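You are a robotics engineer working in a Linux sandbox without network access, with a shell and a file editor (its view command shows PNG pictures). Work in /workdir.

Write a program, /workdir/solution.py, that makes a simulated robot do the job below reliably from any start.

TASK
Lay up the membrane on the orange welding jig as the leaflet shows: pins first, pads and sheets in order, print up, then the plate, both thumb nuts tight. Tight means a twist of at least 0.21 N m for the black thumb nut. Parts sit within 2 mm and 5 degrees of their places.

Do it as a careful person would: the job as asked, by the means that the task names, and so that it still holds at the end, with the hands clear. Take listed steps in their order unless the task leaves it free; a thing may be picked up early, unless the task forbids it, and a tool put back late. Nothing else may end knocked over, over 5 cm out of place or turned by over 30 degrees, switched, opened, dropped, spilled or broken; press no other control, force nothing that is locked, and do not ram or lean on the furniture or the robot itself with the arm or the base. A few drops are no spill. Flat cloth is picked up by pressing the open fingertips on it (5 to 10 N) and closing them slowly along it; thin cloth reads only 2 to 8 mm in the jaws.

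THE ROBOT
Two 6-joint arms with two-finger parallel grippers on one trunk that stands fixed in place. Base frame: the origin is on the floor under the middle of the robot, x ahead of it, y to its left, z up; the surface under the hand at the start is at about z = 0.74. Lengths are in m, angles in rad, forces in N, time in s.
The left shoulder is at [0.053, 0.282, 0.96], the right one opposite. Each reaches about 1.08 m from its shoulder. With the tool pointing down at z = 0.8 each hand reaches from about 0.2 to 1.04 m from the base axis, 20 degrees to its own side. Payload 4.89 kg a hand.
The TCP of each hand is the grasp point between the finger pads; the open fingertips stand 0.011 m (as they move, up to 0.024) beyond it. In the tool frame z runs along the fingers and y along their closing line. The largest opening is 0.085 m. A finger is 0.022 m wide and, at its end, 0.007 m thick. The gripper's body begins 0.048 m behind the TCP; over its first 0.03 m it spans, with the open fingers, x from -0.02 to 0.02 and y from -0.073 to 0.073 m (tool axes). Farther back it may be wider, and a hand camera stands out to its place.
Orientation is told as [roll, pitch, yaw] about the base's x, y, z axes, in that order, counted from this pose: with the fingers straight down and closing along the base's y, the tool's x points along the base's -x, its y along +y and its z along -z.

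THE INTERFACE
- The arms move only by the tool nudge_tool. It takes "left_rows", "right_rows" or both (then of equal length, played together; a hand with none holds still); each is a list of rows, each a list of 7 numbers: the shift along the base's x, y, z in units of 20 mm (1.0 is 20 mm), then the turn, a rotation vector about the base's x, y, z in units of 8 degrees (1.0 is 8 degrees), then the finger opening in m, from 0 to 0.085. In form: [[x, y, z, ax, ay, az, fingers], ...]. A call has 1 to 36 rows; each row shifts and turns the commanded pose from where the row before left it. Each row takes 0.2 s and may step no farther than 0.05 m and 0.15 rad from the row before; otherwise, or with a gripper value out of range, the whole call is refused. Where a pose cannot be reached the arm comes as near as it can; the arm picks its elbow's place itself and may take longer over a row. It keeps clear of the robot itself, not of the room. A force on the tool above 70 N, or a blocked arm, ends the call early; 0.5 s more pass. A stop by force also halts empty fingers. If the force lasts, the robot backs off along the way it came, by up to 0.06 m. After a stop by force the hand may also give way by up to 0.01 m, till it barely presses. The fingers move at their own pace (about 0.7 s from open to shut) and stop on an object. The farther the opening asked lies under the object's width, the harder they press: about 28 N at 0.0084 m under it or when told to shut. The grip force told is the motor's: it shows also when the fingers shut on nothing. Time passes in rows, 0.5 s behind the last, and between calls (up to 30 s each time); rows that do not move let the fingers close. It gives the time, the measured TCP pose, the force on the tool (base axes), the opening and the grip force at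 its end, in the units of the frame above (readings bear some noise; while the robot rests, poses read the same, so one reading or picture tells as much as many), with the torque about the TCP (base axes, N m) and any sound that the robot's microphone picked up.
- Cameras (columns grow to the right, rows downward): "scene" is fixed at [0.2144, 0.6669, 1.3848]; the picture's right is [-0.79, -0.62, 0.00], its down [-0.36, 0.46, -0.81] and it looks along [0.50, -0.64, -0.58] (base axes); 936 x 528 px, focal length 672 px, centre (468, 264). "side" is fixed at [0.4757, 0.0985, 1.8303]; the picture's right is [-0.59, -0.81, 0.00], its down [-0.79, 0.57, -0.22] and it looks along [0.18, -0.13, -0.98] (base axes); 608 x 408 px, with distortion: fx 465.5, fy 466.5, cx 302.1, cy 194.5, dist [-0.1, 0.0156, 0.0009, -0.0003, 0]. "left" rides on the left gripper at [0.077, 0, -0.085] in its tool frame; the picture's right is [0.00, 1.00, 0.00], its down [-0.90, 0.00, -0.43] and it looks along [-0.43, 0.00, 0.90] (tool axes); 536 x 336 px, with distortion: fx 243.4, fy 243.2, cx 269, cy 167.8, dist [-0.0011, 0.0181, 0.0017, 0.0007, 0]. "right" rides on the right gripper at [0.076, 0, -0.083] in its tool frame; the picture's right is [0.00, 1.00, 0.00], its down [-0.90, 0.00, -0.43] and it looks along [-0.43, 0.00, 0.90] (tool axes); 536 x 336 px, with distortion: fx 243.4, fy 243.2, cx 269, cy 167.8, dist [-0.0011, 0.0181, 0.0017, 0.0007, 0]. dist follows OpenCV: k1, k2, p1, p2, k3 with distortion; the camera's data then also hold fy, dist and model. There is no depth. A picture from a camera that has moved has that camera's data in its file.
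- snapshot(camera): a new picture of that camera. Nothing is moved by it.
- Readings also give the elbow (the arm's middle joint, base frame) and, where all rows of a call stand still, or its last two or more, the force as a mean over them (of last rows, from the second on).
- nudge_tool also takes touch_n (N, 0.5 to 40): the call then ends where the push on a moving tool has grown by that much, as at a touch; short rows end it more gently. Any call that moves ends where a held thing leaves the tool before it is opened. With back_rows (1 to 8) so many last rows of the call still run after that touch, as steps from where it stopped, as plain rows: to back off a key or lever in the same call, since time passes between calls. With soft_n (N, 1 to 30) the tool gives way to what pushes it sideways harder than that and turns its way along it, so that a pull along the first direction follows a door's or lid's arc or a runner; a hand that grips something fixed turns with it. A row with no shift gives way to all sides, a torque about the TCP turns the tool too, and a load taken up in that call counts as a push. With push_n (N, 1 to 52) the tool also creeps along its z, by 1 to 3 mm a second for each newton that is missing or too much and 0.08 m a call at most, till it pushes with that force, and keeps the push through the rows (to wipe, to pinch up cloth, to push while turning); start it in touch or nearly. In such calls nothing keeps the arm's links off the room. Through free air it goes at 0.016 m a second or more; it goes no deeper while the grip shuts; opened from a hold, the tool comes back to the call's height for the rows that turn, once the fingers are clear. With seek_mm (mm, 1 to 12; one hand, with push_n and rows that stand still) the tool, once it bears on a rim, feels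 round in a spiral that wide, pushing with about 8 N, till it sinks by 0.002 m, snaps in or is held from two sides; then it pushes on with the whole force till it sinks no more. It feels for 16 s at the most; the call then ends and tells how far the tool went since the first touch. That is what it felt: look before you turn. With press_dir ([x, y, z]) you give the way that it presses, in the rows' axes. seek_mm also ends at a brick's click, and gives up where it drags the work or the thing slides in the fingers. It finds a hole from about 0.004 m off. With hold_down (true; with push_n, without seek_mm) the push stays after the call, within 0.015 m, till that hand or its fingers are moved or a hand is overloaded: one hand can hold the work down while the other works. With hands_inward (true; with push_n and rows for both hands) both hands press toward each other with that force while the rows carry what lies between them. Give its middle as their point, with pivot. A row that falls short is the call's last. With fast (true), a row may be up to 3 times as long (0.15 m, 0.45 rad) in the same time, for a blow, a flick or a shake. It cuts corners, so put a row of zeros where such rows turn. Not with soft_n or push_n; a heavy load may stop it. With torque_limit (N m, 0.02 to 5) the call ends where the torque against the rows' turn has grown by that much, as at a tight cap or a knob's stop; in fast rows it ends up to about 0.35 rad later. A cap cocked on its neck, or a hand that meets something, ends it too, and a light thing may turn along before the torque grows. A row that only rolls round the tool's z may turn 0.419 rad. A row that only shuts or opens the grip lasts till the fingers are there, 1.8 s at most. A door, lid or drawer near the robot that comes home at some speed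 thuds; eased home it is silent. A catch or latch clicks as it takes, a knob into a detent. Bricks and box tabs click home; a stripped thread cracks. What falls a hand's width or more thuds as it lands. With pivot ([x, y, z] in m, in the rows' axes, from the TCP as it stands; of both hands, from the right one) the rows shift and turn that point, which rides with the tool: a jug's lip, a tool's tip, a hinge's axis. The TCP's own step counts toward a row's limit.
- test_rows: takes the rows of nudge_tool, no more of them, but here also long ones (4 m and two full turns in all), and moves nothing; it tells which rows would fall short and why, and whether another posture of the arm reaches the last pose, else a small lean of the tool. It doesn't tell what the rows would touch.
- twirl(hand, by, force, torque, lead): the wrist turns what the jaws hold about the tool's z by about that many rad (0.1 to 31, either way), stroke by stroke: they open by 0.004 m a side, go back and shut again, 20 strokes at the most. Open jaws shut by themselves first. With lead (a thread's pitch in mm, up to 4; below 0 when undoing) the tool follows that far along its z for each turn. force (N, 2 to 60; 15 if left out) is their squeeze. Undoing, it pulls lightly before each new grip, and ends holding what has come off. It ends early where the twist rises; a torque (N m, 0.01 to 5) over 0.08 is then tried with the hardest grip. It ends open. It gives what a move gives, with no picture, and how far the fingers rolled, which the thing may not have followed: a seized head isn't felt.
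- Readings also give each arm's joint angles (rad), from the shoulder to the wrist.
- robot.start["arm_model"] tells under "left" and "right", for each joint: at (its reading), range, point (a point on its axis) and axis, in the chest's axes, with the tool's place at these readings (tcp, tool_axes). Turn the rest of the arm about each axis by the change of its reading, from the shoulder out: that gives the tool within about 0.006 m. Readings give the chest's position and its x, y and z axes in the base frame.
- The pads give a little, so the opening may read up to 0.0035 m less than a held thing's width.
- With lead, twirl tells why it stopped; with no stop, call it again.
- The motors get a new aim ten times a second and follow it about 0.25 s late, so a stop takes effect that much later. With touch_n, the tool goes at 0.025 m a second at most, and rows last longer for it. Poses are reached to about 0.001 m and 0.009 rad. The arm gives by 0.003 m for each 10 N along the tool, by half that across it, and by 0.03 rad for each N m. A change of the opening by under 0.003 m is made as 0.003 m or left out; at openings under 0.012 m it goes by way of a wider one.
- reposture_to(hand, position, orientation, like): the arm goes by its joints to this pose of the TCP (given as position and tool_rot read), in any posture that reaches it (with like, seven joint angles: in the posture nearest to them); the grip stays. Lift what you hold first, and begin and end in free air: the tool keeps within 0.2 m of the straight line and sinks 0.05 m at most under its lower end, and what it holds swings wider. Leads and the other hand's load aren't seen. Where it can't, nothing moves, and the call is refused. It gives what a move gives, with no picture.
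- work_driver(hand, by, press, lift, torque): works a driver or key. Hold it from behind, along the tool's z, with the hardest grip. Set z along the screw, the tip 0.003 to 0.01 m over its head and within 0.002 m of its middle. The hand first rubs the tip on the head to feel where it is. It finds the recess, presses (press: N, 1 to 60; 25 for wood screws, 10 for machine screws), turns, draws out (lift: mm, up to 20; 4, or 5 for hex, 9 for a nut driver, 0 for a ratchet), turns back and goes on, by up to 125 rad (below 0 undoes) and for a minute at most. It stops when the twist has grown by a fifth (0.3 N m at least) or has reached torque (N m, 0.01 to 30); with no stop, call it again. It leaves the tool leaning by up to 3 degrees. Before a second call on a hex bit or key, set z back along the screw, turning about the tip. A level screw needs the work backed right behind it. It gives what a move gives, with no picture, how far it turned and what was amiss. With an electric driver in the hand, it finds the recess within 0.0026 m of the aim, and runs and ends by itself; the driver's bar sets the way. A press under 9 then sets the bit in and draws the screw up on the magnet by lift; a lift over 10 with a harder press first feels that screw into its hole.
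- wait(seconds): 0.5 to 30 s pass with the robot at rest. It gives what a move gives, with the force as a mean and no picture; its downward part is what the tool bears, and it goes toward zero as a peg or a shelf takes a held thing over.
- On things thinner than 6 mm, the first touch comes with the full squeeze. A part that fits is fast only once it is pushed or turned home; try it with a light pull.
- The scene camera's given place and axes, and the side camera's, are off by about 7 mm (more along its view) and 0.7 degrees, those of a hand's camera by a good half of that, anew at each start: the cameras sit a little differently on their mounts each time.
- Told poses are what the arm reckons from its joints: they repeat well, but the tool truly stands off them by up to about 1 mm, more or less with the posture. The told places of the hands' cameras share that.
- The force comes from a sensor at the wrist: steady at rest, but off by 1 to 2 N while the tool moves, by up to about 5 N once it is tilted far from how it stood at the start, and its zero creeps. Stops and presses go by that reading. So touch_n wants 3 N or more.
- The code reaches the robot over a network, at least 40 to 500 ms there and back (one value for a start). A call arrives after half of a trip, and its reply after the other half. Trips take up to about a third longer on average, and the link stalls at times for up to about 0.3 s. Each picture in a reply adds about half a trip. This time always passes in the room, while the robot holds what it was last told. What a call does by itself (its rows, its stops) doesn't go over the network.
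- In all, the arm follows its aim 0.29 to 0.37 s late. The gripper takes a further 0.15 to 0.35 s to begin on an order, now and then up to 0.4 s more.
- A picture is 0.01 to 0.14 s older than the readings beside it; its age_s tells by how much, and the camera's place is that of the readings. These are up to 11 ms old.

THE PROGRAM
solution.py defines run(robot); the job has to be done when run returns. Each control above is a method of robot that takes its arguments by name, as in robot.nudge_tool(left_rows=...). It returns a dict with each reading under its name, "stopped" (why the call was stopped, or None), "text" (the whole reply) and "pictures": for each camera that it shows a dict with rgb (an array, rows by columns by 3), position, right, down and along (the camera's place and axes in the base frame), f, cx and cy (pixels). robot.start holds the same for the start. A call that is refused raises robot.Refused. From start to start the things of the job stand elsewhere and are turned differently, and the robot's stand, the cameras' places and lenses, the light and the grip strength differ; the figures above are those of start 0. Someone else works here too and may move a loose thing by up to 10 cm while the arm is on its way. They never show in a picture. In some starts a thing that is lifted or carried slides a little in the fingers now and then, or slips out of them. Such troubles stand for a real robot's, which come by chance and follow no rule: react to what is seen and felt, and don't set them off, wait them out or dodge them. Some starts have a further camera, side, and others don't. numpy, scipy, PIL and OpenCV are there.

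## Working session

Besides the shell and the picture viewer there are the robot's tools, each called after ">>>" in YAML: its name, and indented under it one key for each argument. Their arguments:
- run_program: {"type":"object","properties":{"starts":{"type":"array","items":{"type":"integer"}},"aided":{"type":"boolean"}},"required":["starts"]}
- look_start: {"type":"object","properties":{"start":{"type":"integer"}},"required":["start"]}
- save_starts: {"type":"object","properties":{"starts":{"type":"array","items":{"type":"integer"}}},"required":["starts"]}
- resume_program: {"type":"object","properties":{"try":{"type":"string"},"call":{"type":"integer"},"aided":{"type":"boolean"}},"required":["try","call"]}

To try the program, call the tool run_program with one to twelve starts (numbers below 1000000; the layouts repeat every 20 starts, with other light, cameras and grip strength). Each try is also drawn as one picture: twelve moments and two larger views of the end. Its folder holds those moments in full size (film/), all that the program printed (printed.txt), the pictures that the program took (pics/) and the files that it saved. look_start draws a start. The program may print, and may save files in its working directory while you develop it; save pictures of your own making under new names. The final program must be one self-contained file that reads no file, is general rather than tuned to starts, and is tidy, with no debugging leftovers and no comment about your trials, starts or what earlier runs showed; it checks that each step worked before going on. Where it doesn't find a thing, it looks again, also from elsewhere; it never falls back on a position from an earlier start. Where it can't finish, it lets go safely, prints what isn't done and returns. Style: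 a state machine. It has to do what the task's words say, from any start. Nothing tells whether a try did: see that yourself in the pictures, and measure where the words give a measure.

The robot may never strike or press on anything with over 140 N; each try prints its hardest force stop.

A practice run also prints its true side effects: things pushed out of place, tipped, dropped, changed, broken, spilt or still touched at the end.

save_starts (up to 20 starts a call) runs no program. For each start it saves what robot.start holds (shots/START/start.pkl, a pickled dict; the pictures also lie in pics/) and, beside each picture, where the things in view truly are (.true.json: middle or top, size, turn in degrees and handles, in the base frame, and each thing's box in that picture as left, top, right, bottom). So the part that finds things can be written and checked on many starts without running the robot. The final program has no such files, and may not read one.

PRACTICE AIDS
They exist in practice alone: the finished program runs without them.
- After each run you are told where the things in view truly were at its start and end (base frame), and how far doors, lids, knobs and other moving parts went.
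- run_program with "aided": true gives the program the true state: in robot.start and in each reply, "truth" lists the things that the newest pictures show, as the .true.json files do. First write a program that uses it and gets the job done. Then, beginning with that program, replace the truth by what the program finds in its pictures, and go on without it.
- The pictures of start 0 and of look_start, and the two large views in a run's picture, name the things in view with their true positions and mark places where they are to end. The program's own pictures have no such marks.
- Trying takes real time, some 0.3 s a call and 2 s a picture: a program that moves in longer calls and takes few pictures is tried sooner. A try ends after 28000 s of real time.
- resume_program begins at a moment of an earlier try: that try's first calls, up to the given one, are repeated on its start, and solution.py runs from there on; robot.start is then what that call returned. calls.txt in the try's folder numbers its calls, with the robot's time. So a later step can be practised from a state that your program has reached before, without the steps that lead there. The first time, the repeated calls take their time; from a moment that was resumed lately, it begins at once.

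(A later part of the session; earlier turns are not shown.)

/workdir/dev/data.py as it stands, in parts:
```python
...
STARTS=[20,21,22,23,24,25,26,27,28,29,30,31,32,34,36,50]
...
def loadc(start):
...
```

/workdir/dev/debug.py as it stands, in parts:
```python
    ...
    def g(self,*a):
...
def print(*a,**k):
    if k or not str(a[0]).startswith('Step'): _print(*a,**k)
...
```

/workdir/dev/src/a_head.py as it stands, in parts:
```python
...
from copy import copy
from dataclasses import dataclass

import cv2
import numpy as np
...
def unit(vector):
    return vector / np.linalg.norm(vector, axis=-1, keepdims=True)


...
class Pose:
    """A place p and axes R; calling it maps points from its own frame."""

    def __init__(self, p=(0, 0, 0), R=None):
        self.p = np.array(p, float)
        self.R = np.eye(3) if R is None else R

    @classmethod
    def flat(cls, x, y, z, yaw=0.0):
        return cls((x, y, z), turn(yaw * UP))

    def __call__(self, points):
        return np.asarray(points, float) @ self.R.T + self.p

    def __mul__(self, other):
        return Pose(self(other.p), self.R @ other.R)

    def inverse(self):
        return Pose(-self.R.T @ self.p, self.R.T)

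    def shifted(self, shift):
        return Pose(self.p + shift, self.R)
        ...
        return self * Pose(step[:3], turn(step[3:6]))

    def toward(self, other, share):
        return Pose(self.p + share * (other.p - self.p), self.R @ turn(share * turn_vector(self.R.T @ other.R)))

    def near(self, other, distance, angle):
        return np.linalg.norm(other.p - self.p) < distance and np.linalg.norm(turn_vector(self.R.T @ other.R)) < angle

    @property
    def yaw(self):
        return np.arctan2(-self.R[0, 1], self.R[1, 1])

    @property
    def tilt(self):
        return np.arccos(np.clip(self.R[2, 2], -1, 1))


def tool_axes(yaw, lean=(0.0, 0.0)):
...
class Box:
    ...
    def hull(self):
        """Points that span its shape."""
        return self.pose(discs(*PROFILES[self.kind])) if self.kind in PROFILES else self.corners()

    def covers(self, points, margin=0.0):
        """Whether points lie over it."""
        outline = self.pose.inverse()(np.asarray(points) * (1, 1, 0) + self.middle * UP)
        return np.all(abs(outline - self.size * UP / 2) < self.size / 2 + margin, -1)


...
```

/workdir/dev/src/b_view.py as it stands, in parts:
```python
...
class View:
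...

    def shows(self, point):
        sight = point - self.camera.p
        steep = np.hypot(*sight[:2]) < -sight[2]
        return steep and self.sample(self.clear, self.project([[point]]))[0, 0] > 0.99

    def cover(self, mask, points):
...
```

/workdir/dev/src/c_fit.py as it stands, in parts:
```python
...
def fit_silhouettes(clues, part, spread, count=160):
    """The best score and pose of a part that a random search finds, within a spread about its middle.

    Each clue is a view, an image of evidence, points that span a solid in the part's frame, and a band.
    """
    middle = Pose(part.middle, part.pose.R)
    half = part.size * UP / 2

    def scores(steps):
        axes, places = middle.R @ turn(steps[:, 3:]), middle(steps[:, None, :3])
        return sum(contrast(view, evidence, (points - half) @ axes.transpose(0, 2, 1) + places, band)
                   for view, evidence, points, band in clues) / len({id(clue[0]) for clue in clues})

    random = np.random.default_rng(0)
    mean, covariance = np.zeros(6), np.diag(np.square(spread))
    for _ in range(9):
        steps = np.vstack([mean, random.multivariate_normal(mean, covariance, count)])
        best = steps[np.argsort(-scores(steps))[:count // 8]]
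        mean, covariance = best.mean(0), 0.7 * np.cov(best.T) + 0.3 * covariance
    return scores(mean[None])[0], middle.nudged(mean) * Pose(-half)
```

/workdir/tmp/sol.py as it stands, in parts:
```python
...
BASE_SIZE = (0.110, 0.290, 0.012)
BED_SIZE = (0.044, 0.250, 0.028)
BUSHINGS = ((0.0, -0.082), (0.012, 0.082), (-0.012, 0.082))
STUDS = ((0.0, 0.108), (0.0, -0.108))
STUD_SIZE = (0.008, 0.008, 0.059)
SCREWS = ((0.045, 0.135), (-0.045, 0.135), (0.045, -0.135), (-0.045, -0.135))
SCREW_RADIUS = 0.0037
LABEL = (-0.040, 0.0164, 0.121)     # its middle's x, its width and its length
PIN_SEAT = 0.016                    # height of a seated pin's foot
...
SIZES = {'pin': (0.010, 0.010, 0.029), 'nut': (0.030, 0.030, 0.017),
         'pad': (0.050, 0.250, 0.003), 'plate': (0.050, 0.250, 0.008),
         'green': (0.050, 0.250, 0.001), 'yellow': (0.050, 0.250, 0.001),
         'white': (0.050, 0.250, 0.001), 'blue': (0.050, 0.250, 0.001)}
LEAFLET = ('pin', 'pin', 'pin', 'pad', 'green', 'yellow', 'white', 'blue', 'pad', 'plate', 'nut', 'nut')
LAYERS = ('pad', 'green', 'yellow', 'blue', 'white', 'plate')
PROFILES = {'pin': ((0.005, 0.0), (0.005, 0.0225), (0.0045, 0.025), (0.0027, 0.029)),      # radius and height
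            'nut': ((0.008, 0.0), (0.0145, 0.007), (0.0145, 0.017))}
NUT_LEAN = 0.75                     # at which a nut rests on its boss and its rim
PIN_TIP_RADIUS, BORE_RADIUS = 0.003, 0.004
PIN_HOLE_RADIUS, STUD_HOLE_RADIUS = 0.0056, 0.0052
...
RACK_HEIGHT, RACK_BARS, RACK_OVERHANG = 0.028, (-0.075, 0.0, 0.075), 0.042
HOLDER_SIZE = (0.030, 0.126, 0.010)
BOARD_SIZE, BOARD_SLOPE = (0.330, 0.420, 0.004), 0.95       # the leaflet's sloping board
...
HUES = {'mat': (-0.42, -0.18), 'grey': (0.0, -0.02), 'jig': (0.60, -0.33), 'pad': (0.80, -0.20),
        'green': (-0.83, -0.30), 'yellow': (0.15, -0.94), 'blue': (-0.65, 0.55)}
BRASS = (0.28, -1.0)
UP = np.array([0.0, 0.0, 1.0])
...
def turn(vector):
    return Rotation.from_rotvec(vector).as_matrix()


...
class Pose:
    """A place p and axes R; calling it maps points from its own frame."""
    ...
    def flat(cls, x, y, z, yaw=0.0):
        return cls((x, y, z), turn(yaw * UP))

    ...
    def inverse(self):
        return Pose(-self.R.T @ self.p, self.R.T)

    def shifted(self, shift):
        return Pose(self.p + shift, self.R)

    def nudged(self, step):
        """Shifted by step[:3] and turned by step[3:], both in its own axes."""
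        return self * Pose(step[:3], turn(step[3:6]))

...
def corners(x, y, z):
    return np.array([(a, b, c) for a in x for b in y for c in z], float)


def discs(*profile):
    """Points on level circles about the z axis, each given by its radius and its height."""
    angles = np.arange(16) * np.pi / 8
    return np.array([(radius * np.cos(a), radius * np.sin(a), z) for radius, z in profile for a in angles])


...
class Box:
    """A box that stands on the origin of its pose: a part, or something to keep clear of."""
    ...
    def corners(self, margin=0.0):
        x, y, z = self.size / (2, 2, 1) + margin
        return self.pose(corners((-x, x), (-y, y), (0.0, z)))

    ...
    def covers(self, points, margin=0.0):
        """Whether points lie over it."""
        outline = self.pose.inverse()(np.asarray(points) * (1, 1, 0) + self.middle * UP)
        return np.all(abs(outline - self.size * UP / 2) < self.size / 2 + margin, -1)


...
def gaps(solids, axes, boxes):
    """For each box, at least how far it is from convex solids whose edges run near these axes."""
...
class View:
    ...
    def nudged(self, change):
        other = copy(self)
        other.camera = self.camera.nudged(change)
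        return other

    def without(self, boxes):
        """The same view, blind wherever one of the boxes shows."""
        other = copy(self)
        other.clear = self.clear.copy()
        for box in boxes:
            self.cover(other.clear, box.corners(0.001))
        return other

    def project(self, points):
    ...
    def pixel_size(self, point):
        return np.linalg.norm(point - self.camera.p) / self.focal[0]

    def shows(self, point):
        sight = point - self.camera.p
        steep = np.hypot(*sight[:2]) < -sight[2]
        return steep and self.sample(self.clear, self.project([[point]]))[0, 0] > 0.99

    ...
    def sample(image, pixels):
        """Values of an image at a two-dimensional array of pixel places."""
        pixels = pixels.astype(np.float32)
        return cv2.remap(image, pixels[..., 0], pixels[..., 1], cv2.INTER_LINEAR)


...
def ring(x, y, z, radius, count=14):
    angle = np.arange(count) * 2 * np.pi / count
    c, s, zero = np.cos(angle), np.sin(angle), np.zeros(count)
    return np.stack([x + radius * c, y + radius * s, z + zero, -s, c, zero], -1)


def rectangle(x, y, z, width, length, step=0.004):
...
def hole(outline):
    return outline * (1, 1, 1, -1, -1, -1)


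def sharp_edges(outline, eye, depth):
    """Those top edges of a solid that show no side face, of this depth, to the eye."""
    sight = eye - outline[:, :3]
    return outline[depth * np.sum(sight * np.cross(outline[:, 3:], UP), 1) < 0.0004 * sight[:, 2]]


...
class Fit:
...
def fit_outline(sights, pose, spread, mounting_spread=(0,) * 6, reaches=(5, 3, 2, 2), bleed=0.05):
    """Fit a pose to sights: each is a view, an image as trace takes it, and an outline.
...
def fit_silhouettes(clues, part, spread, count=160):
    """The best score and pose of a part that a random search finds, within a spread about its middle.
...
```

```bash
cd /workdir; cat > dev/src/d_find.py <<'E'


# ---------------------------------------------------------------- evidence in pictures, from -1 (no) to 1 (yes)

def hue(rgb):
    log = np.log(rgb + 4)
    return log[..., ::2] - log[..., 1:2]


def hue_distances(rgb):
    red, blue = np.moveaxis(hue(rgb), -1, 0)
    return {name: np.hypot(red - known[0], blue - known[1]) for name, known in HUES.items()}


def colour_evidence(rgb, name):
    """Whether the hue is nearer to this one than to any other; the two reds count as one."""
    distance = hue_distances(rgb)
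    own = np.min([distance.pop(key) for key in (('jig', 'pad') if name in ('jig', 'pad') else (name,))], 0)
    return np.clip((np.min(list(distance.values()), 0) - own) / 0.2, -1, 1)


def light_evidence(rgb):
    return np.minimum(colour_evidence(rgb, 'grey'), np.clip((rgb[..., 0] - 80) / 20, -1, 1))


def dark_evidence(rgb):
    return np.minimum(colour_evidence(rgb, 'grey'), np.clip((135 - rgb[..., 0]) / 30, -1, 1))


def layer_evidence(rgb, kind, near_jig=False):
    if kind in ('white', 'plate'):
        return light_evidence(rgb)
    evidence = colour_evidence(rgb, kind)
    if kind == 'green':     # in glare its hue comes close to the mat's
        return np.maximum(evidence, np.clip((rgb[..., 1] - rgb[..., 0] - 65) / 15, -1, 1))
    if kind == 'pad' and near_jig:
        distance = hue_distances(rgb)
        return np.clip((distance['jig'] - distance['pad']) / 0.1, -1, evidence)
    return evidence


def brass_evidence(rgb):
    return np.clip(1.6 - np.linalg.norm(hue(rgb) - np.float32(BRASS), axis=-1) / 0.2, -1, 1)


def nut_evidence(rgb):
    return np.maximum(dark_evidence(rgb), brass_evidence(rgb))


def stands_out(image, size):
    """By how much things less than size pixels wide exceed their surroundings."""
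    return cv2.morphologyEx(image, cv2.MORPH_TOPHAT, cv2.getStructuringElement(cv2.MORPH_ELLIPSE, (int(size) | 1,) * 2))


def steel_evidence(rgb, pixel_size):
    """Something slender that is greyer and paler than what it lies on."""
    grey = -hue_distances(rgb)['grey']
    greyer, paler = (stands_out(image, 0.02 / pixel_size) for image in (grey, np.log(rgb.min(-1) + 6)))
    evidence = np.maximum(np.minimum(greyer / 0.12 - 2, paler / 0.1 - 1), paler / 0.25 - 2)
    return np.clip(np.minimum(evidence, (grey + 0.38) / 0.08), -1, 1)


def bore_evidence(rgb, pixel_size):
    return np.clip(3 * stands_out(-np.log(rgb.mean(-1) + 6), 0.018 / pixel_size) - 1, -1, 1)


# ---------------------------------------------------------------- searching for patterns

def within(x, y, width, length):
    return (abs(x) < width / 2) & (abs(y) < length / 2)


def framed(x, y, width, length, margin):
    """A pattern that asks for evidence inside a rectangle and for none around it."""
    return 2.0 * within(x, y, width, length) - within(x, y, width + 2 * margin, length + 2 * margin)


def ringed(x, y, radius, inner, outer):
    """A pattern that asks for evidence inside a circle and for none in a ring around it."""
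    distance = np.hypot(x, y)
    return 1.0 * (distance < radius) - ((inner < distance) & (distance < outer))


def degrees(*arguments):
    return np.radians(np.arange(*arguments))


class Chart:
    """A grid over an area (middle and half sides) on which views are merged and searched."""

    def __init__(self, area, z, cell):
        self.cell = cell
        axes = [middle + np.arange(-half, half, cell) for middle, half in zip(*area)]
        self.points = np.stack(np.meshgrid(*axes, [z], indexing='ij'), -1)[:, :, 0]

    def inside(self, box):
        covered = np.zeros(self.points.shape[:2], np.uint8)
        cells = (box.corners() - self.points[0, 0])[:, 1::-1] / self.cell
        return cv2.fillConvexPoly(covered, cv2.convexHull(np.round(cells).astype(np.int32)), 1) > 0

    def merge(self, views, measure):
        """The mean of measure(rgb) over the views, near ones first, and how many see each cell."""
        total, weights, count = np.zeros((3, *self.points.shape[:2]), np.float32)
        for view in views:
            sight = self.points - view.camera.p
            near = np.hypot(sight[..., 0], sight[..., 1]) < -1.6 * sight[..., 2]
            if near.any():
                part = ndimage.find_objects(near.astype(int))[0]
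                pixels = view.project(self.points[part])
                seen = near[part] & (view.sample(view.clear, pixels) > 0.99)
                weight = seen / np.sum(sight[part] ** 2, -1) ** 2
                rgb = np.where(seen[..., None], view.sample(view.rgb, pixels), np.float32(255))
                total[part] += weight * measure(rgb)
                weights[part] += weight
                count[part] += seen
        return total / np.maximum(weights, 1e-6), count

    def search(self, evidence, pattern, size, yaws, least, allowed=True):
        """Poses at which the evidence matches pattern(x, y), the best first, each with its score."""
        steps = np.arange(-int(size / self.cell), int(size / self.cell) + 1) * self.cell
        x, y = np.meshgrid(steps, steps, indexing='ij')
        best, angle = np.zeros((2, *evidence.shape), np.float32)
        for yaw in yaws:
            c, s = np.cos(yaw), np.sin(yaw)
            kernel = pattern(c * x + s * y, c * y - s * x).astype(np.float32)
            for side in (kernel > 0, kernel < 0):
                kernel[side] /= 2 * abs(kernel[side].sum())
            score = cv2.filter2D(evidence, -1, kernel, borderType=cv2.BORDER_CONSTANT) * allowed
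            angle[score > best] = yaw
            best = np.maximum(best, score)
        while best.max() > least:
            cell = np.unravel_index(np.argmax(best), best.shape)
            yield Pose.flat(*self.points[cell], angle[cell]), best[cell]
            best[np.linalg.norm(self.points[..., :2] - self.points[cell][:2], axis=-1) < min(size, 0.04)] = 0


# ---------------------------------------------------------------- the fixed things

def find_jig(views, area, bench):
    def pattern(x, y):
        return framed(x, y, *BASE_SIZE[:2], 0.016) - 4.0 * within(x - LABEL[0], y, *LABEL[1:])

    chart = Chart(area, bench + BASE_SIZE[2], 0.003)
    evidence, _ = chart.merge(views, lambda rgb: colour_evidence(rgb, 'jig'))
    for pose, _ in chart.search(evidence, pattern, 0.18, degrees(-180, 180, 4), 0.5):
        return pose.shifted(-BASE_SIZE[2] * UP)
    return None


def fit_jig(views, pose):
    """The jig's pose together with the mounting of the camera that took the views."""
    top = BASE_SIZE[2]
    marks = [hole(rectangle(LABEL[0], 0, top, *LABEL[1:]))]
    marks += [hole(ring(x, y, top + 0.0005, SCREW_RADIUS, 10)) for x, y in SCREWS]
    edges = rectangle(0, 0, top, *BASE_SIZE[:2])
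    sights = [(view, view.rgb[..., 1] - view.rgb[..., 0],
               np.vstack([sharp_edges(edges, pose.inverse()(view.camera.p), top), *marks])) for view in views]
    return fit_outline(sights, pose, (0.01, 0.01, 0, 0, 0, 0.05), (0.004,) * 3 + (0.01,) * 3,
                       reaches=(20, 14, 8, 4, 2, 2))


def find_holder(views, area, bench):
    def pattern(x, y):
        return framed(x, y, *HOLDER_SIZE[:2], 0.008)

    chart = Chart(area, bench + HOLDER_SIZE[2], 0.0015)
    evidence, _ = chart.merge(views, dark_evidence)
    for pose, _ in chart.search(evidence, pattern, 0.08, degrees(-90, 90, 2), 0.5):
        return [Box('holder', pose.shifted(-HOLDER_SIZE[2] * UP), HOLDER_SIZE)]
    return []


def find_leaflet(views, area, bench):
    """The leaflet's board, found by its foot, with its stand and the wall behind it."""
    width = BOARD_SIZE[1]

    def pattern(x, y):
        ends = within(x - 0.004, abs(y) - width / 2 - 0.015, 0.016, 0.030)
        return 1.0 * within(x - 0.006, y, 0.012, width) - within(x + 0.005, y, 0.010, width) - 4.0 * ends

    chart = Chart(area, bench + 0.002, 0.002)
    evidence, _ = chart.merge(views, light_evidence)
    for foot, _ in chart.search(evidence, pattern, 0.25, degrees(-30, 30, 0.75), 0.55):
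        slope = foot * Pose(R=turn((0, -BOARD_SLOPE, 0)))
        return [Box('leaflet', slope * Pose((BOARD_SIZE[0] / 2, 0, -BOARD_SIZE[2])), BOARD_SIZE),
                Box('leaflet', foot * Pose((0.145, 0, 0)), (0.10, width, 0.13)),
                Box('wall', Pose(foot.p + (0.26, 0, 0)), (0.10, 2.0, 1.0))]
    return []


# ---------------------------------------------------------------- fitting the parts

def layer_outline(kind):
    width, length, top = SIZES[kind]
    holes = [ring(x, y, top, PIN_HOLE_RADIUS) for x, y in BUSHINGS]
    holes += [ring(x, y, top, STUD_HOLE_RADIUS) for x, y in STUDS]
    return np.vstack([rectangle(0, 0, top, width, length), hole(np.vstack(holes))])


def fit_layer(views, kind, pose, spread, reaches):
    """Fit a sheet, a pad or the plate by where its own colour ends."""
    top = SIZES[kind][2]
    plain = pose([[(x, y, top) for x in (-0.018, -0.012, 0.012, 0.018) for y in np.arange(-0.12, 0.121, 0.005)
                   if kind in ('pad', 'plate') or abs(y) > 0.09]])
    sights = []
    for view in views:
        own = view.colours(plain)
        if len(own) > 8:
            outline = sharp_edges(layer_outline(kind), pose.inverse()(view.camera.p), top)
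            sights.append((view, view.rgb - np.median(own, 0), outline))
    return fit_outline(sights, pose, spread, reaches=reaches, bleed=0.3) if sights else Fit(pose, None, 0.0, 0)


def fit_held_layer(view, kind, grip):
    """Fit a layer in the jaws, which may have slid or tipped from where the grip had it."""
    def merit(fit):
        change = grip * view.tool.inverse() * fit.pose
        return fit.count - 100 * change.tilt - 500 * np.linalg.norm(change.p)

    guesses = [view.tool.nudged((slide, 0, sink, 0, tip, 0)) * grip.inverse()
               for tip, slide, sink in product(np.linspace(-0.3, 0.3, 13), np.linspace(-0.009, 0.009, 7),
                                               (-0.004, 0.0, 0.004))]
    return max((fit_layer([view], kind, guess, (0.001, 0.002, 0.002, 0.025, 0.01, 0.01), (4, 2, 2))
                for guess in guesses), key=merit)


def shows_on_top(view, kind, under, pose):
    """Whether the plain ends of a layer at this pose have its colour rather than that of the one under it."""
    ends = pose([corners((-0.018, -0.012, 0.012, 0.018), (-0.12, -0.1, 0.1, 0.12), (0,))])
    distance = hue_distances(view.colours(ends))
    own, other = (distance.get(name, distance['grey']) for name in (kind, under))
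    return np.sum(own < other) > max(3, 0.7 * len(own))


def fit_nut(views, pose, spread):
    """Fit an upright nut by its rim and its dark bore."""
    radius, height = PROFILES['nut'][-1]
    top = pose([discs((0.6 * radius, height))])
    sights = []
    for view in views:
        rim = sharp_edges(ring(0, 0, height, radius, 36), pose.inverse()(view.camera.p), 0.003)
        own = np.median(view.sample(view.rgb, view.project(top)), 1)
        sights += [(view, (view.rgb - own) * 150 / (own.mean() + 20), rim),
                   (view, 60 * np.log(view.rgb.mean(-1) + 6), ring(0, 0, height, BORE_RADIUS))]
    return fit_outline(sights, pose, spread, bleed=0.2)


def fit_tipped_nut(views, part):
    """Scores and poses of a nut, from each way that it can rest, by its knob, its boss and its bore."""
    boss, _, (_, height) = PROFILES['nut']
    clues = []
    for view in views:
        bore = bore_evidence(view.rgb, view.pixel_size(part.middle))
        clues += [(view, nut_evidence(view.rgb), discs(*PROFILES['nut']), 0.005),
                  (view, 0.6 * brass_evidence(view.rgb), discs(boss), 0.003),
                  (view, 0.4 * bore, discs((BORE_RADIUS, height)), 0.003),
                  (view, 0.2 * bore, discs((BORE_RADIUS, 0.0)), 0.003)]
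    for tilt, yaw in [(0, 0), (np.pi, 0), *product((NUT_LEAN, np.pi / 2), degrees(0, 360, 90))]:
        guess = Box.about('nut', Pose.flat(*part.middle, yaw).tipped(tilt))
        yield fit_silhouettes(clues, guess, (0.003, 0.003, 0.003, 0.3, 0.3, 0), 100)


def fit_pin(views, pose):
    """Fit a standing pin by the flat of its tip."""
    tip = ring(0, 0, SIZES['pin'][2], PIN_TIP_RADIUS)
    for reach in (4, 2):
        middle = pose(tip[None, :, :3] * (0.3, 0.3, 1))
        sights = [(view, view.rgb - view.sample(view.rgb, view.project(middle)).mean(1), tip) for view in views]
        fit = fit_outline(sights, pose, (0.002, 0.002, 0.003, 0, 0, 0), reaches=(reach, 2), bleed=0.2)
        pose = fit.pose
    return fit


def fit_lying_pin(views, part):
    """Scores and poses of a lying pin, with its tip at either end."""
    shape = discs(*PROFILES['pin'])
    clues = [(view, steel_evidence(view.rgb, view.pixel_size(part.middle)), shape, 0.002) for view in views]
    for end in (0, np.pi):
        guess = Box.about('pin', Pose(part.middle, turn(end * UP) @ part.pose.R))
        yield fit_silhouettes(clues, guess, (0.002, 0.002, 0.002, 0.06, 0.06, 0))


def refit(views, part):
    """Scores, from 0 to about 1, and poses at which the views show a part near its own pose."""
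    if part.kind in LAYERS:
        spread = (0.004, 0.004, 0.004, 0.01, 0.002 if part.upright else 0.1, 0.04)
        fit = max((fit_layer(views, part.kind, part.pose * Pose.flat(0, 0, 0, end), spread, (8, 5, 3, 2, 2))
                   for end in (0, np.pi)), key=lambda fit: fit.count)
        return [(fit.share * (fit.count > 40), fit.pose)]
    views = [view for view in views if view.shows(part.middle)]
    if not views:
        return [(0.0, part.pose)]
    if part.kind == 'pin' and part.pose.tilt < 0.6:
        fit = fit_pin(views, part.pose)
    elif part.upright:
        fit = fit_nut(views, part.pose, (0.003, 0.003, 0.002, 0, 0, 0))
    else:
        return list((fit_lying_pin if part.kind == 'pin' else fit_tipped_nut)(views, part))
    return [(fit.share, fit.pose)]


# ---------------------------------------------------------------- looking for the parts

class Scan:
    """Guesses, each a score and a Box, at parts that rest on the bench, the racks or the holder."""
    tip_heights = (0.030,)

    def __init__(self, bench, views, area):
        self.bench, self.views, self.area = bench, views, area

    def guesses(self, kind):
        return self.layers(kind) if kind in LAYERS else self.nuts() if kind == 'nut' else self.pins()

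    def evidence(self, chart, measure, but):
        return chart.merge([view.without(self.bench.boxes(*but)) for view in self.views], measure)

    def peaks(self, height, cell, measure, pattern, size, yaws=(0.0,), but=(), most=5):
        """The places where a pattern shows best at a height, other than on known things (but these)."""
        chart = Chart(self.area, self.bench.height + height, cell)
        evidence, count = self.evidence(chart, measure, but)
        return islice(chart.search(evidence, pattern, size, yaws, 0.3, count > 1), most)

    def layers(self, kind):
        width, length, thickness = SIZES[kind]

        def pattern(x, y):
            holes = sum(np.hypot(x - a, y - b) < 0.005 for a, b in BUSHINGS + STUDS)
            printed = within(x, y, width - 0.008, 0.145) & (kind not in ('pad', 'plate'))
            return framed(x, y, width, length, 0.008) - 4.0 * holes - printed

        top = thickness + (0.0 if kind == 'plate' else RACK_HEIGHT)
        for pose, score in self.peaks(top, 0.002, lambda rgb: layer_evidence(rgb, kind), pattern, 0.14,
                                      degrees(-180, 180, 4), ('rack',), 3):
            yield score, Box(kind, pose.shifted(-thickness * UP))

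    def nut_peaks(self, height):
        return self.peaks(height, 0.0015, nut_evidence, lambda x, y: ringed(x, y, 0.012, 0.018, 0.026), 0.03, most=3)

    def nuts(self):
        height = SIZES['nut'][2]
        for pose, score in self.nut_peaks(height):
            yield score, Box('nut', pose.shifted(-height * UP))

    def pins(self):
        """A standing pin mirrors its surroundings and shows only its tip; a lying one shows whole."""
        width, _, length = SIZES['pin']

        def steel(rgb):
            return steel_evidence(rgb, 0.001)

        def tip(x, y):
            return ringed(x, y, PIN_TIP_RADIUS, 0.006, 0.010)

        def body(x, y):
            around = 1.0 * within(x, y, width + 0.012, length + 0.013) - within(x, y, width + 0.004, length + 0.005)
            return within(x, y, width - 0.003, length - 0.003) - around

        for height in self.tip_heights:
            for pose, score in self.peaks(height, 0.001, steel, tip, 0.012, but=('holder', 'jig', 'plate', 'pin')):
                yield score, Box('pin', pose.shifted(-length * UP))
        for pose, score in self.peaks(width / 2, 0.001, steel, body, 0.024, degrees(0, 180, 10), most=3):
            yield score + 0.2, Box.about('pin', pose.tipped(np.pi / 2))


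class FallScan(Scan):
    """Guesses at parts that have fallen, onto anything and any way up: they are new since the first views."""
    tip_heights = (0.020, 0.029)
    draped = True       # whether heights count from what lies on the bench

    def evidence(self, chart, measure, but):
        if self.draped:
            rises = [chart.inside(box) * (box.top - self.bench.height) for box in self.bench.supports()]
            chart.points[..., 2] += np.max(rises, 0)
        then, seen = chart.merge(self.bench.first_views, measure)
        now, count = chart.merge(self.views, measure)
        return np.clip(now - cv2.dilate(np.where(seen, then, np.float32(-1)), None) - 1, -1, 1), count

    def layers(self, kind):
        width, length, thickness = SIZES[kind]
        face = corners((-width / 2, width / 2), (-length / 2, length / 2), (thickness,))

        def measure(rgb):
            return layer_evidence(rgb, kind, near_jig=True)

        self.draped = False
        views = [view.without(self.bench.of_kind(kind)) for view in self.views]
        for height in (0.01, 0.035, 0.06):
            for pose, score in self.peaks(height, 0.003, measure, lambda x, y: framed(x, y, width, length, 0.012),
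                                          0.15, degrees(-90, 90, 4), most=2):
                for band, spread in ((0.012, (0.008, 0.012, 0.012, 0.1, 0.3, 0.05)),
                                     (0.004, (0.002, 0.003, 0.003, 0.02, 0.1, 0.01))):
                    clues = [(view, measure(view.rgb), face, band) for view in views if view.faces(pose.p)]
                    _, pose = fit_silhouettes(clues, Box(kind, pose), spread)
                yield score, Box(kind, pose)

    def nuts(self):
        for pose, score in self.nut_peaks(0.011):
            yield score, Box.about('nut', pose.tipped(NUT_LEAN))
        for seat, rise in product(self.bench.seats('nut'), (0.001, 0.005, 0.009)):
            yield 0.5, Box('nut', self.bench.jig * Pose(seat + rise * UP))
E
cat > dev/src/e_bench.py <<'E'


class Bench:
    """What is known of the bench: the fixed things and the parts, each as a Box."""

    def __init__(self, jig):
        self.jig, self.height = jig, jig.p[2]
        self.fixed = [Box('jig', jig, BASE_SIZE), Box('jig', jig, BED_SIZE)]
        self.fixed += [Box('stud', jig * Pose((x, y, 0)), STUD_SIZE) for x, y in STUDS]
        self.parts = []
        self.whole = (jig.p[:2] + (0.075, 0), (0.345, 0.44))
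        self.first_views = None     # of the bench as it was found, blind where its parts were

    def boxes(self, *but):
        """Everything but these boxes and kinds."""
        return [box for box in self.fixed + self.parts if box not in but and box.kind not in but]

    def supports(self):
        return [box for box in self.fixed + self.parts if box.kind in ('jig', 'holder', *LAYERS)]

    def of_kind(self, kind):
        return [box for box in self.fixed + self.parts if box.kind == kind and not box.placed]

    def missing(self, kind):
        return LEAFLET.count(kind) - sum(part.kind == kind for part in self.parts)

    def forget(self, part):
        self.parts = [other for other in self.parts if other is not part]

    def update(self, views, area, wanted):
        """Check the loose parts against views of an area, and look for those missing; the wanted kind may have fallen."""
        if not self.of_kind('leaflet'):
            self.fixed += find_leaflet(views, area, self.height)
        if not self.of_kind('holder'):
            self.fixed += find_holder(views, area, self.height)
        for part in self.parts:
            if not part.placed and sum(view.shows(part.middle) for view in views) > 1:
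                self.confirm(views, part)
        for kind in (*LAYERS, 'rack', 'nut', 'pin'):
            if kind != 'rack':
                self.look_for(Scan(self, views, area), kind)
            elif not self.first_views:
                self.add_racks()
        if self.first_views:
            self.look_for(FallScan(self, views, area), wanted)
        else:
            self.first_views = [view.without(self.parts) for view in views]

    def look_for(self, scan, kind):
        if not self.missing(kind):
            return
        guesses = [(score + self.refit(scan.views, part), part) for score, part in scan.guesses(kind)]
        for score, part in sorted(guesses, key=lambda guess: -guess[0]):
            if score > SURE_SCORE and self.missing(kind) and not any(map(part.coincides, self.boxes())):
                self.parts.append(part)

    def confirm(self, views, part):
        """Correct a part's pose from views, or forget it if they do not show it."""
        shown = self.refit(views, part) > LEAST_SCORE
        if not shown:
            self.forget(part)
        return shown

    def refit(self, views, part):
        """Give a part the pose that agrees best with the views and with what it can rest on; returns the score."""
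        fits = [(score - self.bed_down(Box(part.kind, pose), other := Box(part.kind, pose)), other)
                for score, pose in refit(views, part)]
        score, best = max(fits, key=lambda fit: fit[0])
        part.pose = best.pose
        return score

    def add_racks(self):
        """A rack stands under each row of sheets: three bars on two low rails."""
        left = [part for part in self.parts if part.kind in LAYERS and part.kind != 'plate']
        while left:
            row = [part for part in left if abs(left[0].pose.inverse()(part.pose.p)[1]) < 0.1]
            left = [part for part in left if part not in row]
            middle = np.mean([part.pose.p for part in row], 0)
            frame = Pose.flat(*middle[:2], self.height, row[0].pose.yaw)
            half = max(abs(frame.inverse()(part.pose.p)[0]) for part in row) + RACK_OVERHANG
            self.fixed += [Box('rack', frame * Pose((0, y, 0)), (2 * half, 0.015, RACK_HEIGHT)) for y in RACK_BARS]
            self.fixed += [Box('rack', frame * Pose((x * (half - 0.008), 0, 0)), (0.017, 0.16, 0.005)) for x in (-1, 1)]

    def seats(self, kind):
        """The free places for a part of this kind, as points in the jig's frame."""
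        placed = [part for part in self.parts if part.placed]
        stack = BED_SIZE[2] + sum(part.size[2] for part in placed if part.kind in LAYERS)
        if kind in LAYERS:
            return [np.array([0, 0, stack])]
        points = [np.r_[xy, PIN_SEAT] for xy in BUSHINGS] if kind == 'pin' else [np.r_[xy, stack] for xy in STUDS]
        return [point for point in points
                if not any(part.kind == kind and part.covers(self.jig(point)) for part in placed)]

    def seat_under(self, part):
        """The free place that a part has found by itself, though it may not be right down; or None."""
        pose = self.jig.inverse() * part.pose
        turned = abs(pose.yaw) * part.size[1] / 2 if part.kind in LAYERS else 0.0
        for seat in self.seats(part.kind):
            if np.hypot(*(pose.p - seat)[:2]) + turned < 0.0035 and pose.p[2] < seat[2] + 0.016 and part.upright:
                return seat
        return None

    def spots(self, part):
        """Free places on the bench in front of the jig, where either hand gets at a part."""
        points = [self.jig.p + (x, y, 0) for x in (-0.13, -0.16, -0.11, -0.19) for y in (0, 0.04, -0.04, 0.08, -0.08)]
        boxes = self.boxes(part)
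        room = [min(gaps(Box(part.kind, Pose(point)).corners()[None], np.eye(3), boxes).min(), 0.05) for point in points]
        return [points[k] for k in np.argsort(-np.round(room, 2), kind='stable')[:5] if room[k] > 0.008]
E
```

```text
(no output)
```

```bash
cd /workdir; python3 - <<'E'
def sub(p,*pairs):
    s=open(p).read()
    for a,b in pairs:
        assert a in s,(p,a)
        s=s.replace(a,b)
    open(p,'w').write(s)
sub('dev/src/a_head.py',
("from dataclasses import dataclass\n","from dataclasses import dataclass\nfrom itertools import islice, product\n"),
("""    def toward(self""","""    def tipped(self, angle):
        return self * Pose(R=turn((angle, 0, 0)))

    def toward(self"""),
("""    @property
    def tilt(self):
        return np.arccos(np.clip(self.R[2, 2], -1, 1))
""","""    @property
    def tilt(self):
        return np.arccos(np.clip(self.R[2, 2], -1, 1))

    @property
    def hinge(self):
        \"\"\"The yaw of a level frame that has this pose's z axis once it is tipped by the tilt.\"\"\"
        return np.arctan2(self.R[0, 2], -self.R[1, 2])
"""),
("""    @property
    def middle(self):
""","""    @classmethod
    def about(cls, kind, middle):
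        return cls(kind, middle * Pose((0, 0, -SIZES[kind][2] / 2)))

    @property
    def middle(self):
"""),
("""    @property
    def upright(self):""","""    @property
    def top(self):
        return self.corners()[:, 2].max()

    @property
    def upright(self):"""),
("""        return self.pose(discs(*PROFILES[self.kind])) if self.kind in PROFILES else self.corners()
""","""        return self.pose(discs((0, 0), *PROFILES[self.kind])) if self.kind in PROFILES else self.corners()

    def coincides(self, other):
        \"\"\"Whether two parts can only be sightings of the same thing.\"\"\"
        distance = np.linalg.norm(self.middle - other.middle)
        if self.kind in LAYERS:
            return other.kind in LAYERS and not other.placed and distance < 0.012
        return other.kind in PROFILES and distance < 0.42 * (self.size[0] + other.size[0])
"""),
("""        outline = self.pose.inverse()(np.asarray(points) * (1, 1, 0) + self.middle * UP)
        return np.all(abs(outline - self.size * UP / 2) < self.size / 2 + margin, -1)
""","""        plan = self.pose.inverse()(np.asarray(points) * (1, 1, 0) + self.middle * UP)[..., :2]
        return np.all(abs(plan) < self.size[:2] / 2 + margin, -1)
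"""))
sub('dev/src/b_view.py',
("""    def shows(self, point):
        sight = point - self.camera.p
        steep = np.hypot(*sight[:2]) < -sight[2]
        return steep and self.sample(self.clear, self.project([[point]]))[0, 0] > 0.99
""","""    def faces(self, points, slant=1.6):
        \"\"\"Whether it looks down on points steeply enough.\"\"\"
        sight = points - self.camera.p
        return np.hypot(sight[..., 0], sight[..., 1]) < -slant * sight[..., 2]

    def colours(self, points):
        \"\"\"The colours of those of a two-dimensional array of points that are in view.\"\"\"
        pixels = self.project(points)
        return self.sample(self.rgb, pixels)[self.sample(self.clear, pixels) > 0.99]

    def shows(self, point):
        return self.faces(point, 1.2) and len(self.colours([[point]])) > 0
"""))
sub('dev/src/c_fit.py',
("""    half = part.size * UP / 2

""","""    half = part.size * UP / 2
    clues = [(view, evidence * view.clear, points - half, band) for view, evidence, points, band in clues]

"""),
("(points - half) @ axes","points @ axes"),
("len({id(clue[0]) for clue in clues})","len({clue[0] for clue in clues})"))
sub('dev/src/d_find.py',
("""            sight = self.points - view.camera.p
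            near = np.hypot(sight[..., 0], sight[..., 1]) < -1.6 * sight[..., 2]
""","""            near = view.faces(self.points)
"""),
("np.sum(sight[part] ** 2, -1) ** 2","np.sum((self.points[part] - view.camera.p) ** 2, -1) ** 2"),
("""                for band, spread in ((0.012, (0.008, 0.012, 0.012, 0.1, 0.3, 0.05)),
                                     (0.004, (0.002, 0.003, 0.003, 0.02, 0.1, 0.01))):
                    clues = [(view, measure(view.rgb), face, band) for view in views if view.faces(pose.p)]
                    _, pose = fit_silhouettes(clues, Box(kind, pose), spread)
""","""                sights = [(view, measure(view.rgb)) for view in views if view.faces(pose.p)]
                for band, spread in ((0.012, (0.008, 0.012, 0.012, 0.1, 0.3, 0.05)),
                                     (0.004, (0.002, 0.003, 0.003, 0.02, 0.1, 0.01))):
                    _, pose = fit_silhouettes([(*sight, face, band) for sight in sights], Box(kind, pose), spread)
"""),
("""    def __init__(self, bench, views, area):
        self.bench, self.views, self.area = bench, views, area

    def guesses(self, kind):
        return self.layers(kind) if kind in LAYERS else self.nuts() if kind == 'nut' else self.pins()
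""","""    def __init__(self, bench, views, area, kind):
        self.bench, self.views, self.area, self.kind = bench, views, area, kind

    def guesses(self):
        return {'pin': self.pins, 'nut': self.nuts}.get(self.kind, self.layers)()
"""),
("""    def layers(self, kind):
        width, length, thickness = SIZES[kind]
""","""    def layers(self):
        kind = self.kind
        width, length, thickness = SIZES[kind]
"""),
("""    draped = True       # whether heights count from what lies on the bench
""",""),
("""        if self.draped:
""","""        if self.kind not in LAYERS:     # heights count from whatever lies on the bench
"""),
("""        then, seen = chart.merge(self.bench.first_views, measure)
""","""        gone = [part for part in self.bench.first_parts if part.kind == self.kind]
        then, seen = chart.merge([view.without(gone) for view in self.bench.first_views], measure)
"""),
("""        self.draped = False
""",""),
("""        spread = (0.004, 0.004, 0.004, 0.01, 0.002 if part.upright else 0.1, 0.04)
""","""        spread = (0.004, 0.004, 0.004, 0.01, 0.002 if part.pose.tilt < 0.02 else 0.05, 0.04)
"""))
sub('dev/src/e_bench.py',
("""

class Bench:""","""

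SURE_SCORE = 1.0        # for a new find: its pattern's score and its fit's together
LEAST_SCORE = 0.38      # for the fit of a part where it is expected


class Bench:"""),
("""        self.first_views = None     # of the bench as it was found, blind where its parts were
""","""        self.first_views, self.first_parts = [], []     # the bench as it was found
"""),
("""        for part in self.parts:
            if not part.placed and sum(view.shows(part.middle) for view in views) > 1:
                self.confirm(views, part)
        for kind in (*LAYERS, 'rack', 'nut', 'pin'):
            if kind != 'rack':
                self.look_for(Scan(self, views, area), kind)
            elif not self.first_views:
                self.add_racks()
        if self.first_views:
            self.look_for(FallScan(self, views, area), wanted)
        else:
            self.first_views = [view.without(self.parts) for view in views]

    def look_for(self, scan, kind):
        if not self.missing(kind):
            return
        guesses = [(score + self.refit(scan.views, part), part) for score, part in scan.guesses(kind)]
        for score, part in sorted(guesses, key=lambda guess: -guess[0]):
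            if score > SURE_SCORE and self.missing(kind) and not any(map(part.coincides, self.boxes())):
                self.parts.append(part)
""","""        for part in self.parts:
            inside = np.all(abs(part.middle[:2] - area[0]) < area[1])
            if inside and not part.placed and sum(view.shows(part.middle) for view in views) > 1:
                self.confirm(views, part)
        if self.first_views:
            self.look_for(FallScan(self, views, area, wanted))
        for kind in LAYERS:
            self.look_for(Scan(self, views, area, kind))
        if not self.first_views:
            self.add_racks()
        for kind in ('nut', 'pin'):
            self.look_for(Scan(self, views, area, kind))
        if not self.first_views:
            self.first_views, self.first_parts = views, [copy(part) for part in self.parts]

    def look_for(self, scan):
        if not self.missing(scan.kind):
            return
        guesses = [(score + self.refit(scan.views, part), part) for score, part in scan.guesses()]
        for score, part in sorted(guesses, key=lambda guess: -guess[0]):
            if score > SURE_SCORE and self.missing(part.kind) and not any(map(part.coincides, self.parts)):
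                self.parts.append(part)
"""),
("""        fits = [(score - self.bed_down(Box(part.kind, pose), other := Box(part.kind, pose)), other)
                for score, pose in refit(views, part)]
        score, best = max(fits, key=lambda fit: fit[0])
        part.pose = best.pose
        return score
""","""        best = -np.inf
        for score, pose in refit(views, part):
            guess = Box(part.kind, pose)
            score -= 50 * self.bed_down(guess)
            if score > best:
                best, part.pose = score, guess.pose
        return best

    def bed_down(self, part):
        \"\"\"Bring a pin or nut that nearly rests to rest; returns how far a part floats or is sunk into the bench.\"\"\"
        if part.kind in LAYERS:
            return max(self.height - part.corners()[:, 2].min() - 0.003, 0)
        for tilt, slack in ((0, 0.35), (np.pi, 0.35)) if part.kind == 'nut' else ((np.pi / 2, 0.15),):
            if abs(part.pose.tilt - tilt) < slack:
                part.pose = Box.about(part.kind, Pose.flat(*part.middle, part.pose.hinge).tipped(tilt)).pose
        tip = part.pose(part.size * UP)
        for bushing in self.jig([(*xy, BED_SIZE[2] - 0.005) for xy in BUSHINGS]) if part.kind == 'pin' else ():
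            if 0.0035 < np.hypot(*(tip - bushing)[:2]) < 0.012 and 0.024 < (tip - bushing)[2] < 0.032:
                axis = unit(tip - bushing)      # it is cocked in the bushing's mouth
                part.pose = Pose(tip - part.size[2] * axis, turn(np.cross(UP, axis)))
        hull = part.hull()
        tops = [np.where(box.covers(hull, -0.002), box.top, self.height) for box in self.boxes(*PROFILES, 'leaflet')]
        gap = np.min(hull[:, 2] - np.max(tops, 0))
        if part.pose.tilt > 0.6 and abs(gap) < 0.004:
            part.pose = part.pose.shifted(-gap * UP)
        return max(gap - 0.003, self.height - hull[:, 2].min() - 0.003, 0)
"""))
E
cat > tmp/u7.py <<'E'
from data import *
import time
from drops import drops
def terr(T,part):
    kind=part.kind; L=[t for t in T if kind in t['name'] and (kind=='pin')==('register' in t['name'])]
    return round(min(np.linalg.norm(part.middle-t['centre']) for t in L)*1000,1) if L else None
LOG=[]
def look_for(self, scan):
    if not self.missing(scan.kind): return
    G=[(score,self.refit(scan.views, part), part) for score, part in scan.guesses()]
    for a,b_,part in sorted(G,key=lambda g:-g[0]-g[1]):
        co=any(map(part.coincides, self.parts)); ok=a+b_>SURE_SCORE and self.missing(part.kind) and not co
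        if ok: self.parts.append(part)
        if not co: LOG.append((type(scan).__name__,bool(ok),round(float(a),2),round(float(b_),2),part))
Bench.look_for=look_for
def first(V):
    W=[v for v in V if v.tag=='survey'][:14]
    b=Bench(Pose((W[0].jig.p+W[-1].jig.p)/2,W[0].jig.R)); b.update(W,b.whole,'pin'); return b
if __name__=='__main__':
  for s in STARTS:
    J,V,T=loadc(s); t=time.time(); LOG.clear(); b=first(V)
    print(s,f'{time.time()-t:.0f}s',len(b.fixed),'missing',[k for k in set(LEAFLET) if b.missing(k)],' '.join(f"{p.kind[:2]}{'L' if not p.upright else ''}:{a+c:.2f}/{terr(T,p)}" for _,ok,a,c,p in LOG if ok),'| rej',[(p.kind,round(a+c,2),terr(T,p)) for _,ok,a,c,p in LOG if not ok and a+c>.8])
E
tmp/py tmp/u7.py 2>&1 | sed 's/np.float64//g; s/(\([0-9.]*\))/\1/g'
```

```text
20 15s 18 missing [] pa:1.76/1.3 pa:1.70/0.8 gr:1.64/1.0 ye:1.71/1.0 bl:1.57/1.2 wh:1.55/1.5 pl:1.83/2.0 nu:1.73/1.3 nu:1.66/0.8 pi:1.70/2.1 pi:1.68/2.1 pi:1.62/1.6 | rej [('pad', 1.08, 47.8), ('green', 1.03, 44.3), ('yellow', 1.05, 52.8), ('yellow', 0.93, 45.1), ('white', 0.97, 353.0), ('plate', 1.12, 47.9), ('plate', 1.11, 47.5), ('pin', 1.02, 185.3), ('pin', 0.92, 148.2)]
21 14s 18 missing [] pa:1.72/1.0 pa:1.69/1.5 gr:1.57/1.5 ye:1.67/1.4 bl:1.60/1.1 wh:1.54/1.5 pl:1.68/1.5 nu:1.94/1.2 nu:1.73/0.8 pi:1.65/2.1 pi:1.60/2.2 pi:1.36/1.1 | rej [('pad', 1.05, 47.5), ('green', 0.99, 44.1), ('yellow', 1.06, 52.9), ('yellow', 0.91, 45.0), ('white', 1.38, 358.9), ('white', 0.89, 390.1), ('plate', 1.13, 47.5), ('plate', 1.09, 47.6), ('pin', 1.0, 36.0), ('pin', 0.93, 37.3)]
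22 15s 18 missing [] pa:1.73/1.0 pa:1.73/1.6 gr:1.66/1.5 ye:1.69/0.9 bl:1.60/1.4 wh:1.48/1.8 pl:1.64/1.3 nu:1.99/1.5 nu:1.54/0.7 pi:1.61/1.7 pi:1.32/2.1 pi:1.26/0.4 | rej [('pad', 1.07, 48.3), ('green', 1.04, 43.3), ('green', 0.9, 53.9), ('yellow', 1.03, 52.5), ('yellow', 0.89, 45.0), ('white', 1.34, 356.4), ('plate', 1.1, 48.7), ('plate', 1.09, 46.7), ('pin', 0.93, 133.2), ('pin', 0.83, 157.3)]
23 16s 18 missing [] pa:1.75/1.8 pa:1.73/1.3 gr:1.61/2.3 ye:1.70/1.3 bl:1.66/1.3 wh:1.47/2.0 pl:1.84/1.8 nu:1.83/1.2 nu:1.82/1.4 pi:1.73/1.2 pi:1.70/1.0 pi:1.65/1.9 | rej [('pad', 1.09, 47.7), ('green', 1.1, 46.1), ('green', 0.91, 51.7), ('yellow', 1.01, 52.6), ('yellow', 0.92, 45.1), ('white', 1.45, 360.1), ('white', 0.81, 391.5), ('plate', 1.16, 49.3), ('plate', 1.09, 47.4), ('pin', 0.96, 122.7), ('pin', 0.89, 126.5)]
24 14s 18 missing [] pa:1.62/1.0 pa:1.60/1.8 gr:1.61/1.0 ye:1.50/2.0 bl:1.54/1.9 wh:1.37/1.1 pl:1.39/1.1 nu:1.84/1.0 nu:1.48/1.1 pi:1.72/2.0 pi:1.39/1.5 pi:1.30/1.5 | rej [('pad', 1.01, 47.1), ('green', 1.01, 43.5), ('green', 0.83, 52.8), ('yellow', 0.98, 53.2), ('yellow', 0.84, 44.5), ('white', 1.18, 372.8), ('plate', 0.91, 47.5), ('plate', 0.88, 48.2), ('pin', 1.0, 148.5), ('pin', 0.95, 145.1)]
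25 14s 18 missing [] pa:1.64/1.2 pa:1.57/1.9 gr:1.45/1.4 ye:1.60/1.8 bl:1.44/1.9 wh:1.30/1.3 pl:1.46/0.7 nu:1.76/1.6 nu:1.41/1.3 pi:1.59/0.7 pi:1.50/0.5 pi:1.48/1.0 | rej [('pad', 0.98, 48.0), ('green', 0.94, 44.1), ('yellow', 0.92, 54.7), ('yellow', 0.86, 42.7), ('white', 1.2, 337.6), ('plate', 0.9, 47.3), ('plate', 0.87, 48.7), ('pin', 0.87, 113.7), ('pin', 0.82, 112.1)]
26 15s 18 missing [] pa:1.73/1.0 pa:1.72/0.9 gr:1.62/0.7 ye:1.70/1.4 bl:1.68/1.2 wh:1.49/0.9 pl:1.79/0.5 nu:1.91/0.4 nu:1.34/0.8 pi:1.73/0.9 pi:1.65/1.0 pi:1.59/0.4 | rej [('pad', 1.07, 47.4), ('green', 1.0, 44.1), ('green', 0.88, 52.9), ('yellow', 0.97, 53.3), ('yellow', 0.91, 44.7), ('white', 1.48, 316.6), ('white', 0.83, 277.2), ('plate', 1.09, 48.2), ('plate', 1.07, 47.8)]
27 15s 23 missing [] pa:1.64/1.3 pa:1.63/1.5 gr:1.61/0.9 ye:1.63/1.4 bl:1.61/1.4 wh:1.47/361.1 pl:1.21/360.2 nu:1.79/1.4 nu:1.63/0.7 pi:1.68/1.2 pi:1.47/1.2 pi:1.20/173.2 | rej [('pad', 1.02, 47.7), ('green', 0.98, 43.9), ('green', 0.85, 46.7), ('yellow', 0.93, 52.9), ('yellow', 0.86, 45.4), ('white', 1.35, 1.3), ('pin', 1.14, 143.4), ('pin', 1.1, 133.8), ('pin', 0.96, 215.9), ('pin', 0.92, 276.4)]
28 16s 18 missing [] pa:1.68/1.7 pa:1.68/1.2 gr:1.58/0.8 ye:1.67/1.3 bl:1.60/1.6 wh:1.45/1.2 pl:1.77/1.3 nu:1.77/1.2 nu:1.54/2.8 pi:1.59/1.9 piL:1.38/0.9 pi:1.19/2.9 | rej [('pad', 1.08, 47.7), ('green', 1.02, 44.1), ('green', 0.81, 53.9), ('yellow', 1.01, 52.7), ('yellow', 0.9, 45.0), ('white', 1.39, 366.3), ('plate', 1.16, 47.5), ('plate', 1.08, 48.6), ('pin', 0.98, 137.4), ('pin', 0.95, 125.5)]
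29 15s 18 missing [] pa:1.70/1.6 pa:1.66/1.3 gr:1.65/1.6 ye:1.65/1.3 bl:1.61/1.1 wh:1.52/1.7 pl:1.75/1.8 nu:1.84/0.4 nu:1.54/0.9 pi:1.68/2.0 pi:1.48/2.3 pi:1.25/2.2 | rej [('pad', 1.03, 48.7), ('green', 1.07, 43.6), ('green', 0.91, 46.6), ('yellow', 1.04, 53.4), ('yellow', 0.92, 44.8), ('white', 1.34, 367.7), ('plate', 1.11, 47.4), ('plate', 1.09, 47.6), ('pin', 0.93, 120.0)]
30 15s 18 missing [] pa:1.68/1.5 pa:1.65/1.3 gr:1.62/1.3 ye:1.71/1.2 bl:1.59/1.3 wh:1.51/1.5 pl:1.71/1.2 nu:1.70/0.7 nu:1.63/0.7 pi:1.68/1.5 pi:1.45/1.5 piL:1.38/1.1 | rej [('pad', 1.06, 47.0), ('green', 1.04, 43.8), ('green', 0.9, 54.0), ('yellow', 1.0, 53.3), ('yellow', 0.95, 44.1), ('white', 1.28, 364.7), ('white', 0.81, 387.0), ('plate', 1.07, 46.8), ('plate', 1.02, 47.5), ('pin', 0.9, 77.6), ('pin', 0.86, 13.1)]
31 14s 18 missing [] pa:1.74/2.2 pa:1.71/1.4 gr:1.63/1.7 ye:1.72/2.3 bl:1.70/2.0 wh:1.47/1.8 pl:1.83/0.9 nu:1.98/1.3 nu:1.80/1.5 pi:1.63/1.4 pi:1.48/1.0 pi:1.42/0.9 | rej [('pad', 1.09, 45.9), ('green', 1.06, 43.9), ('green', 0.89, 53.6), ('yellow', 1.04, 54.6), ('yellow', 0.87, 43.3), ('white', 1.44, 356.0), ('plate', 1.14, 47.4), ('plate', 1.11, 49.1), ('pin', 0.9, 135.4), ('pin', 0.82, 137.5)]
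32 16s 18 missing [] pa:1.74/1.2 pa:1.69/1.5 gr:1.67/1.1 ye:1.69/1.3 bl:1.60/1.5 wh:1.48/1.5 pl:1.81/0.5 nu:1.90/0.3 nu:1.76/0.8 pi:1.79/1.1 pi:1.65/0.5 pi:1.30/1.0 | rej [('pad', 1.06, 47.1), ('green', 1.1, 44.5), ('green', 0.88, 52.7), ('yellow', 1.01, 53.1), ('yellow', 0.9, 44.6), ('white', 1.45, 361.6), ('plate', 1.15, 48.0), ('plate', 1.14, 48.0), ('pin', 0.95, 164.1), ('pin', 0.87, 161.5)]
34 15s 18 missing [] pa:1.72/1.4 pa:1.69/1.2 gr:1.63/1.1 ye:1.67/1.2 bl:1.62/1.2 wh:1.50/1.6 pl:1.70/2.3 nu:1.89/2.1 nu:1.79/1.6 pi:1.68/1.1 pi:1.68/1.6 pi:1.59/1.2 | rej [('pad', 1.06, 47.8), ('green', 1.01, 44.4), ('green', 0.81, 44.7), ('yellow', 0.97, 53.9), ('yellow', 0.89, 43.5), ('white', 1.34, 304.6), ('plate', 1.12, 48.8), ('plate', 1.06, 47.5), ('pin', 0.89, 165.6)]
36 13s 18 missing ['nut'] pa:1.77/1.4 pa:1.70/1.8 gr:1.56/1.7 ye:1.70/1.7 bl:1.63/1.8 wh:1.53/1.6 pl:1.83/1.6 nu:1.81/1.5 pi:1.59/1.9 pi:1.47/2.1 pi:1.31/1.9 | rej [('pad', 1.11, 47.1), ('green', 1.07, 44.4), ('green', 0.87, 53.4), ('yellow', 1.03, 52.9), ('yellow', 0.91, 45.1), ('white', 1.4, 351.7), ('white', 0.81, 380.9), ('plate', 1.16, 47.0), ('plate', 1.1, 48.1), ('pin', 0.91, 157.0)]
50 15s 18 missing [] pa:1.70/2.1 pa:1.68/1.9 gr:1.53/1.8 ye:1.63/1.8 bl:1.62/2.2 wh:1.38/1.9 pl:1.59/1.6 nu:1.58/2.2 nu:1.51/2.5 pi:1.70/1.1 piL:1.37/1.8 pi:1.33/0.6 | rej [('pad', 1.1, 45.4), ('green', 0.95, 44.2), ('yellow', 1.02, 54.7), ('yellow', 0.93, 42.9), ('white', 1.17, 365.3), ('plate', 0.97, 44.7), ('plate', 0.93, 50.6)]
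```

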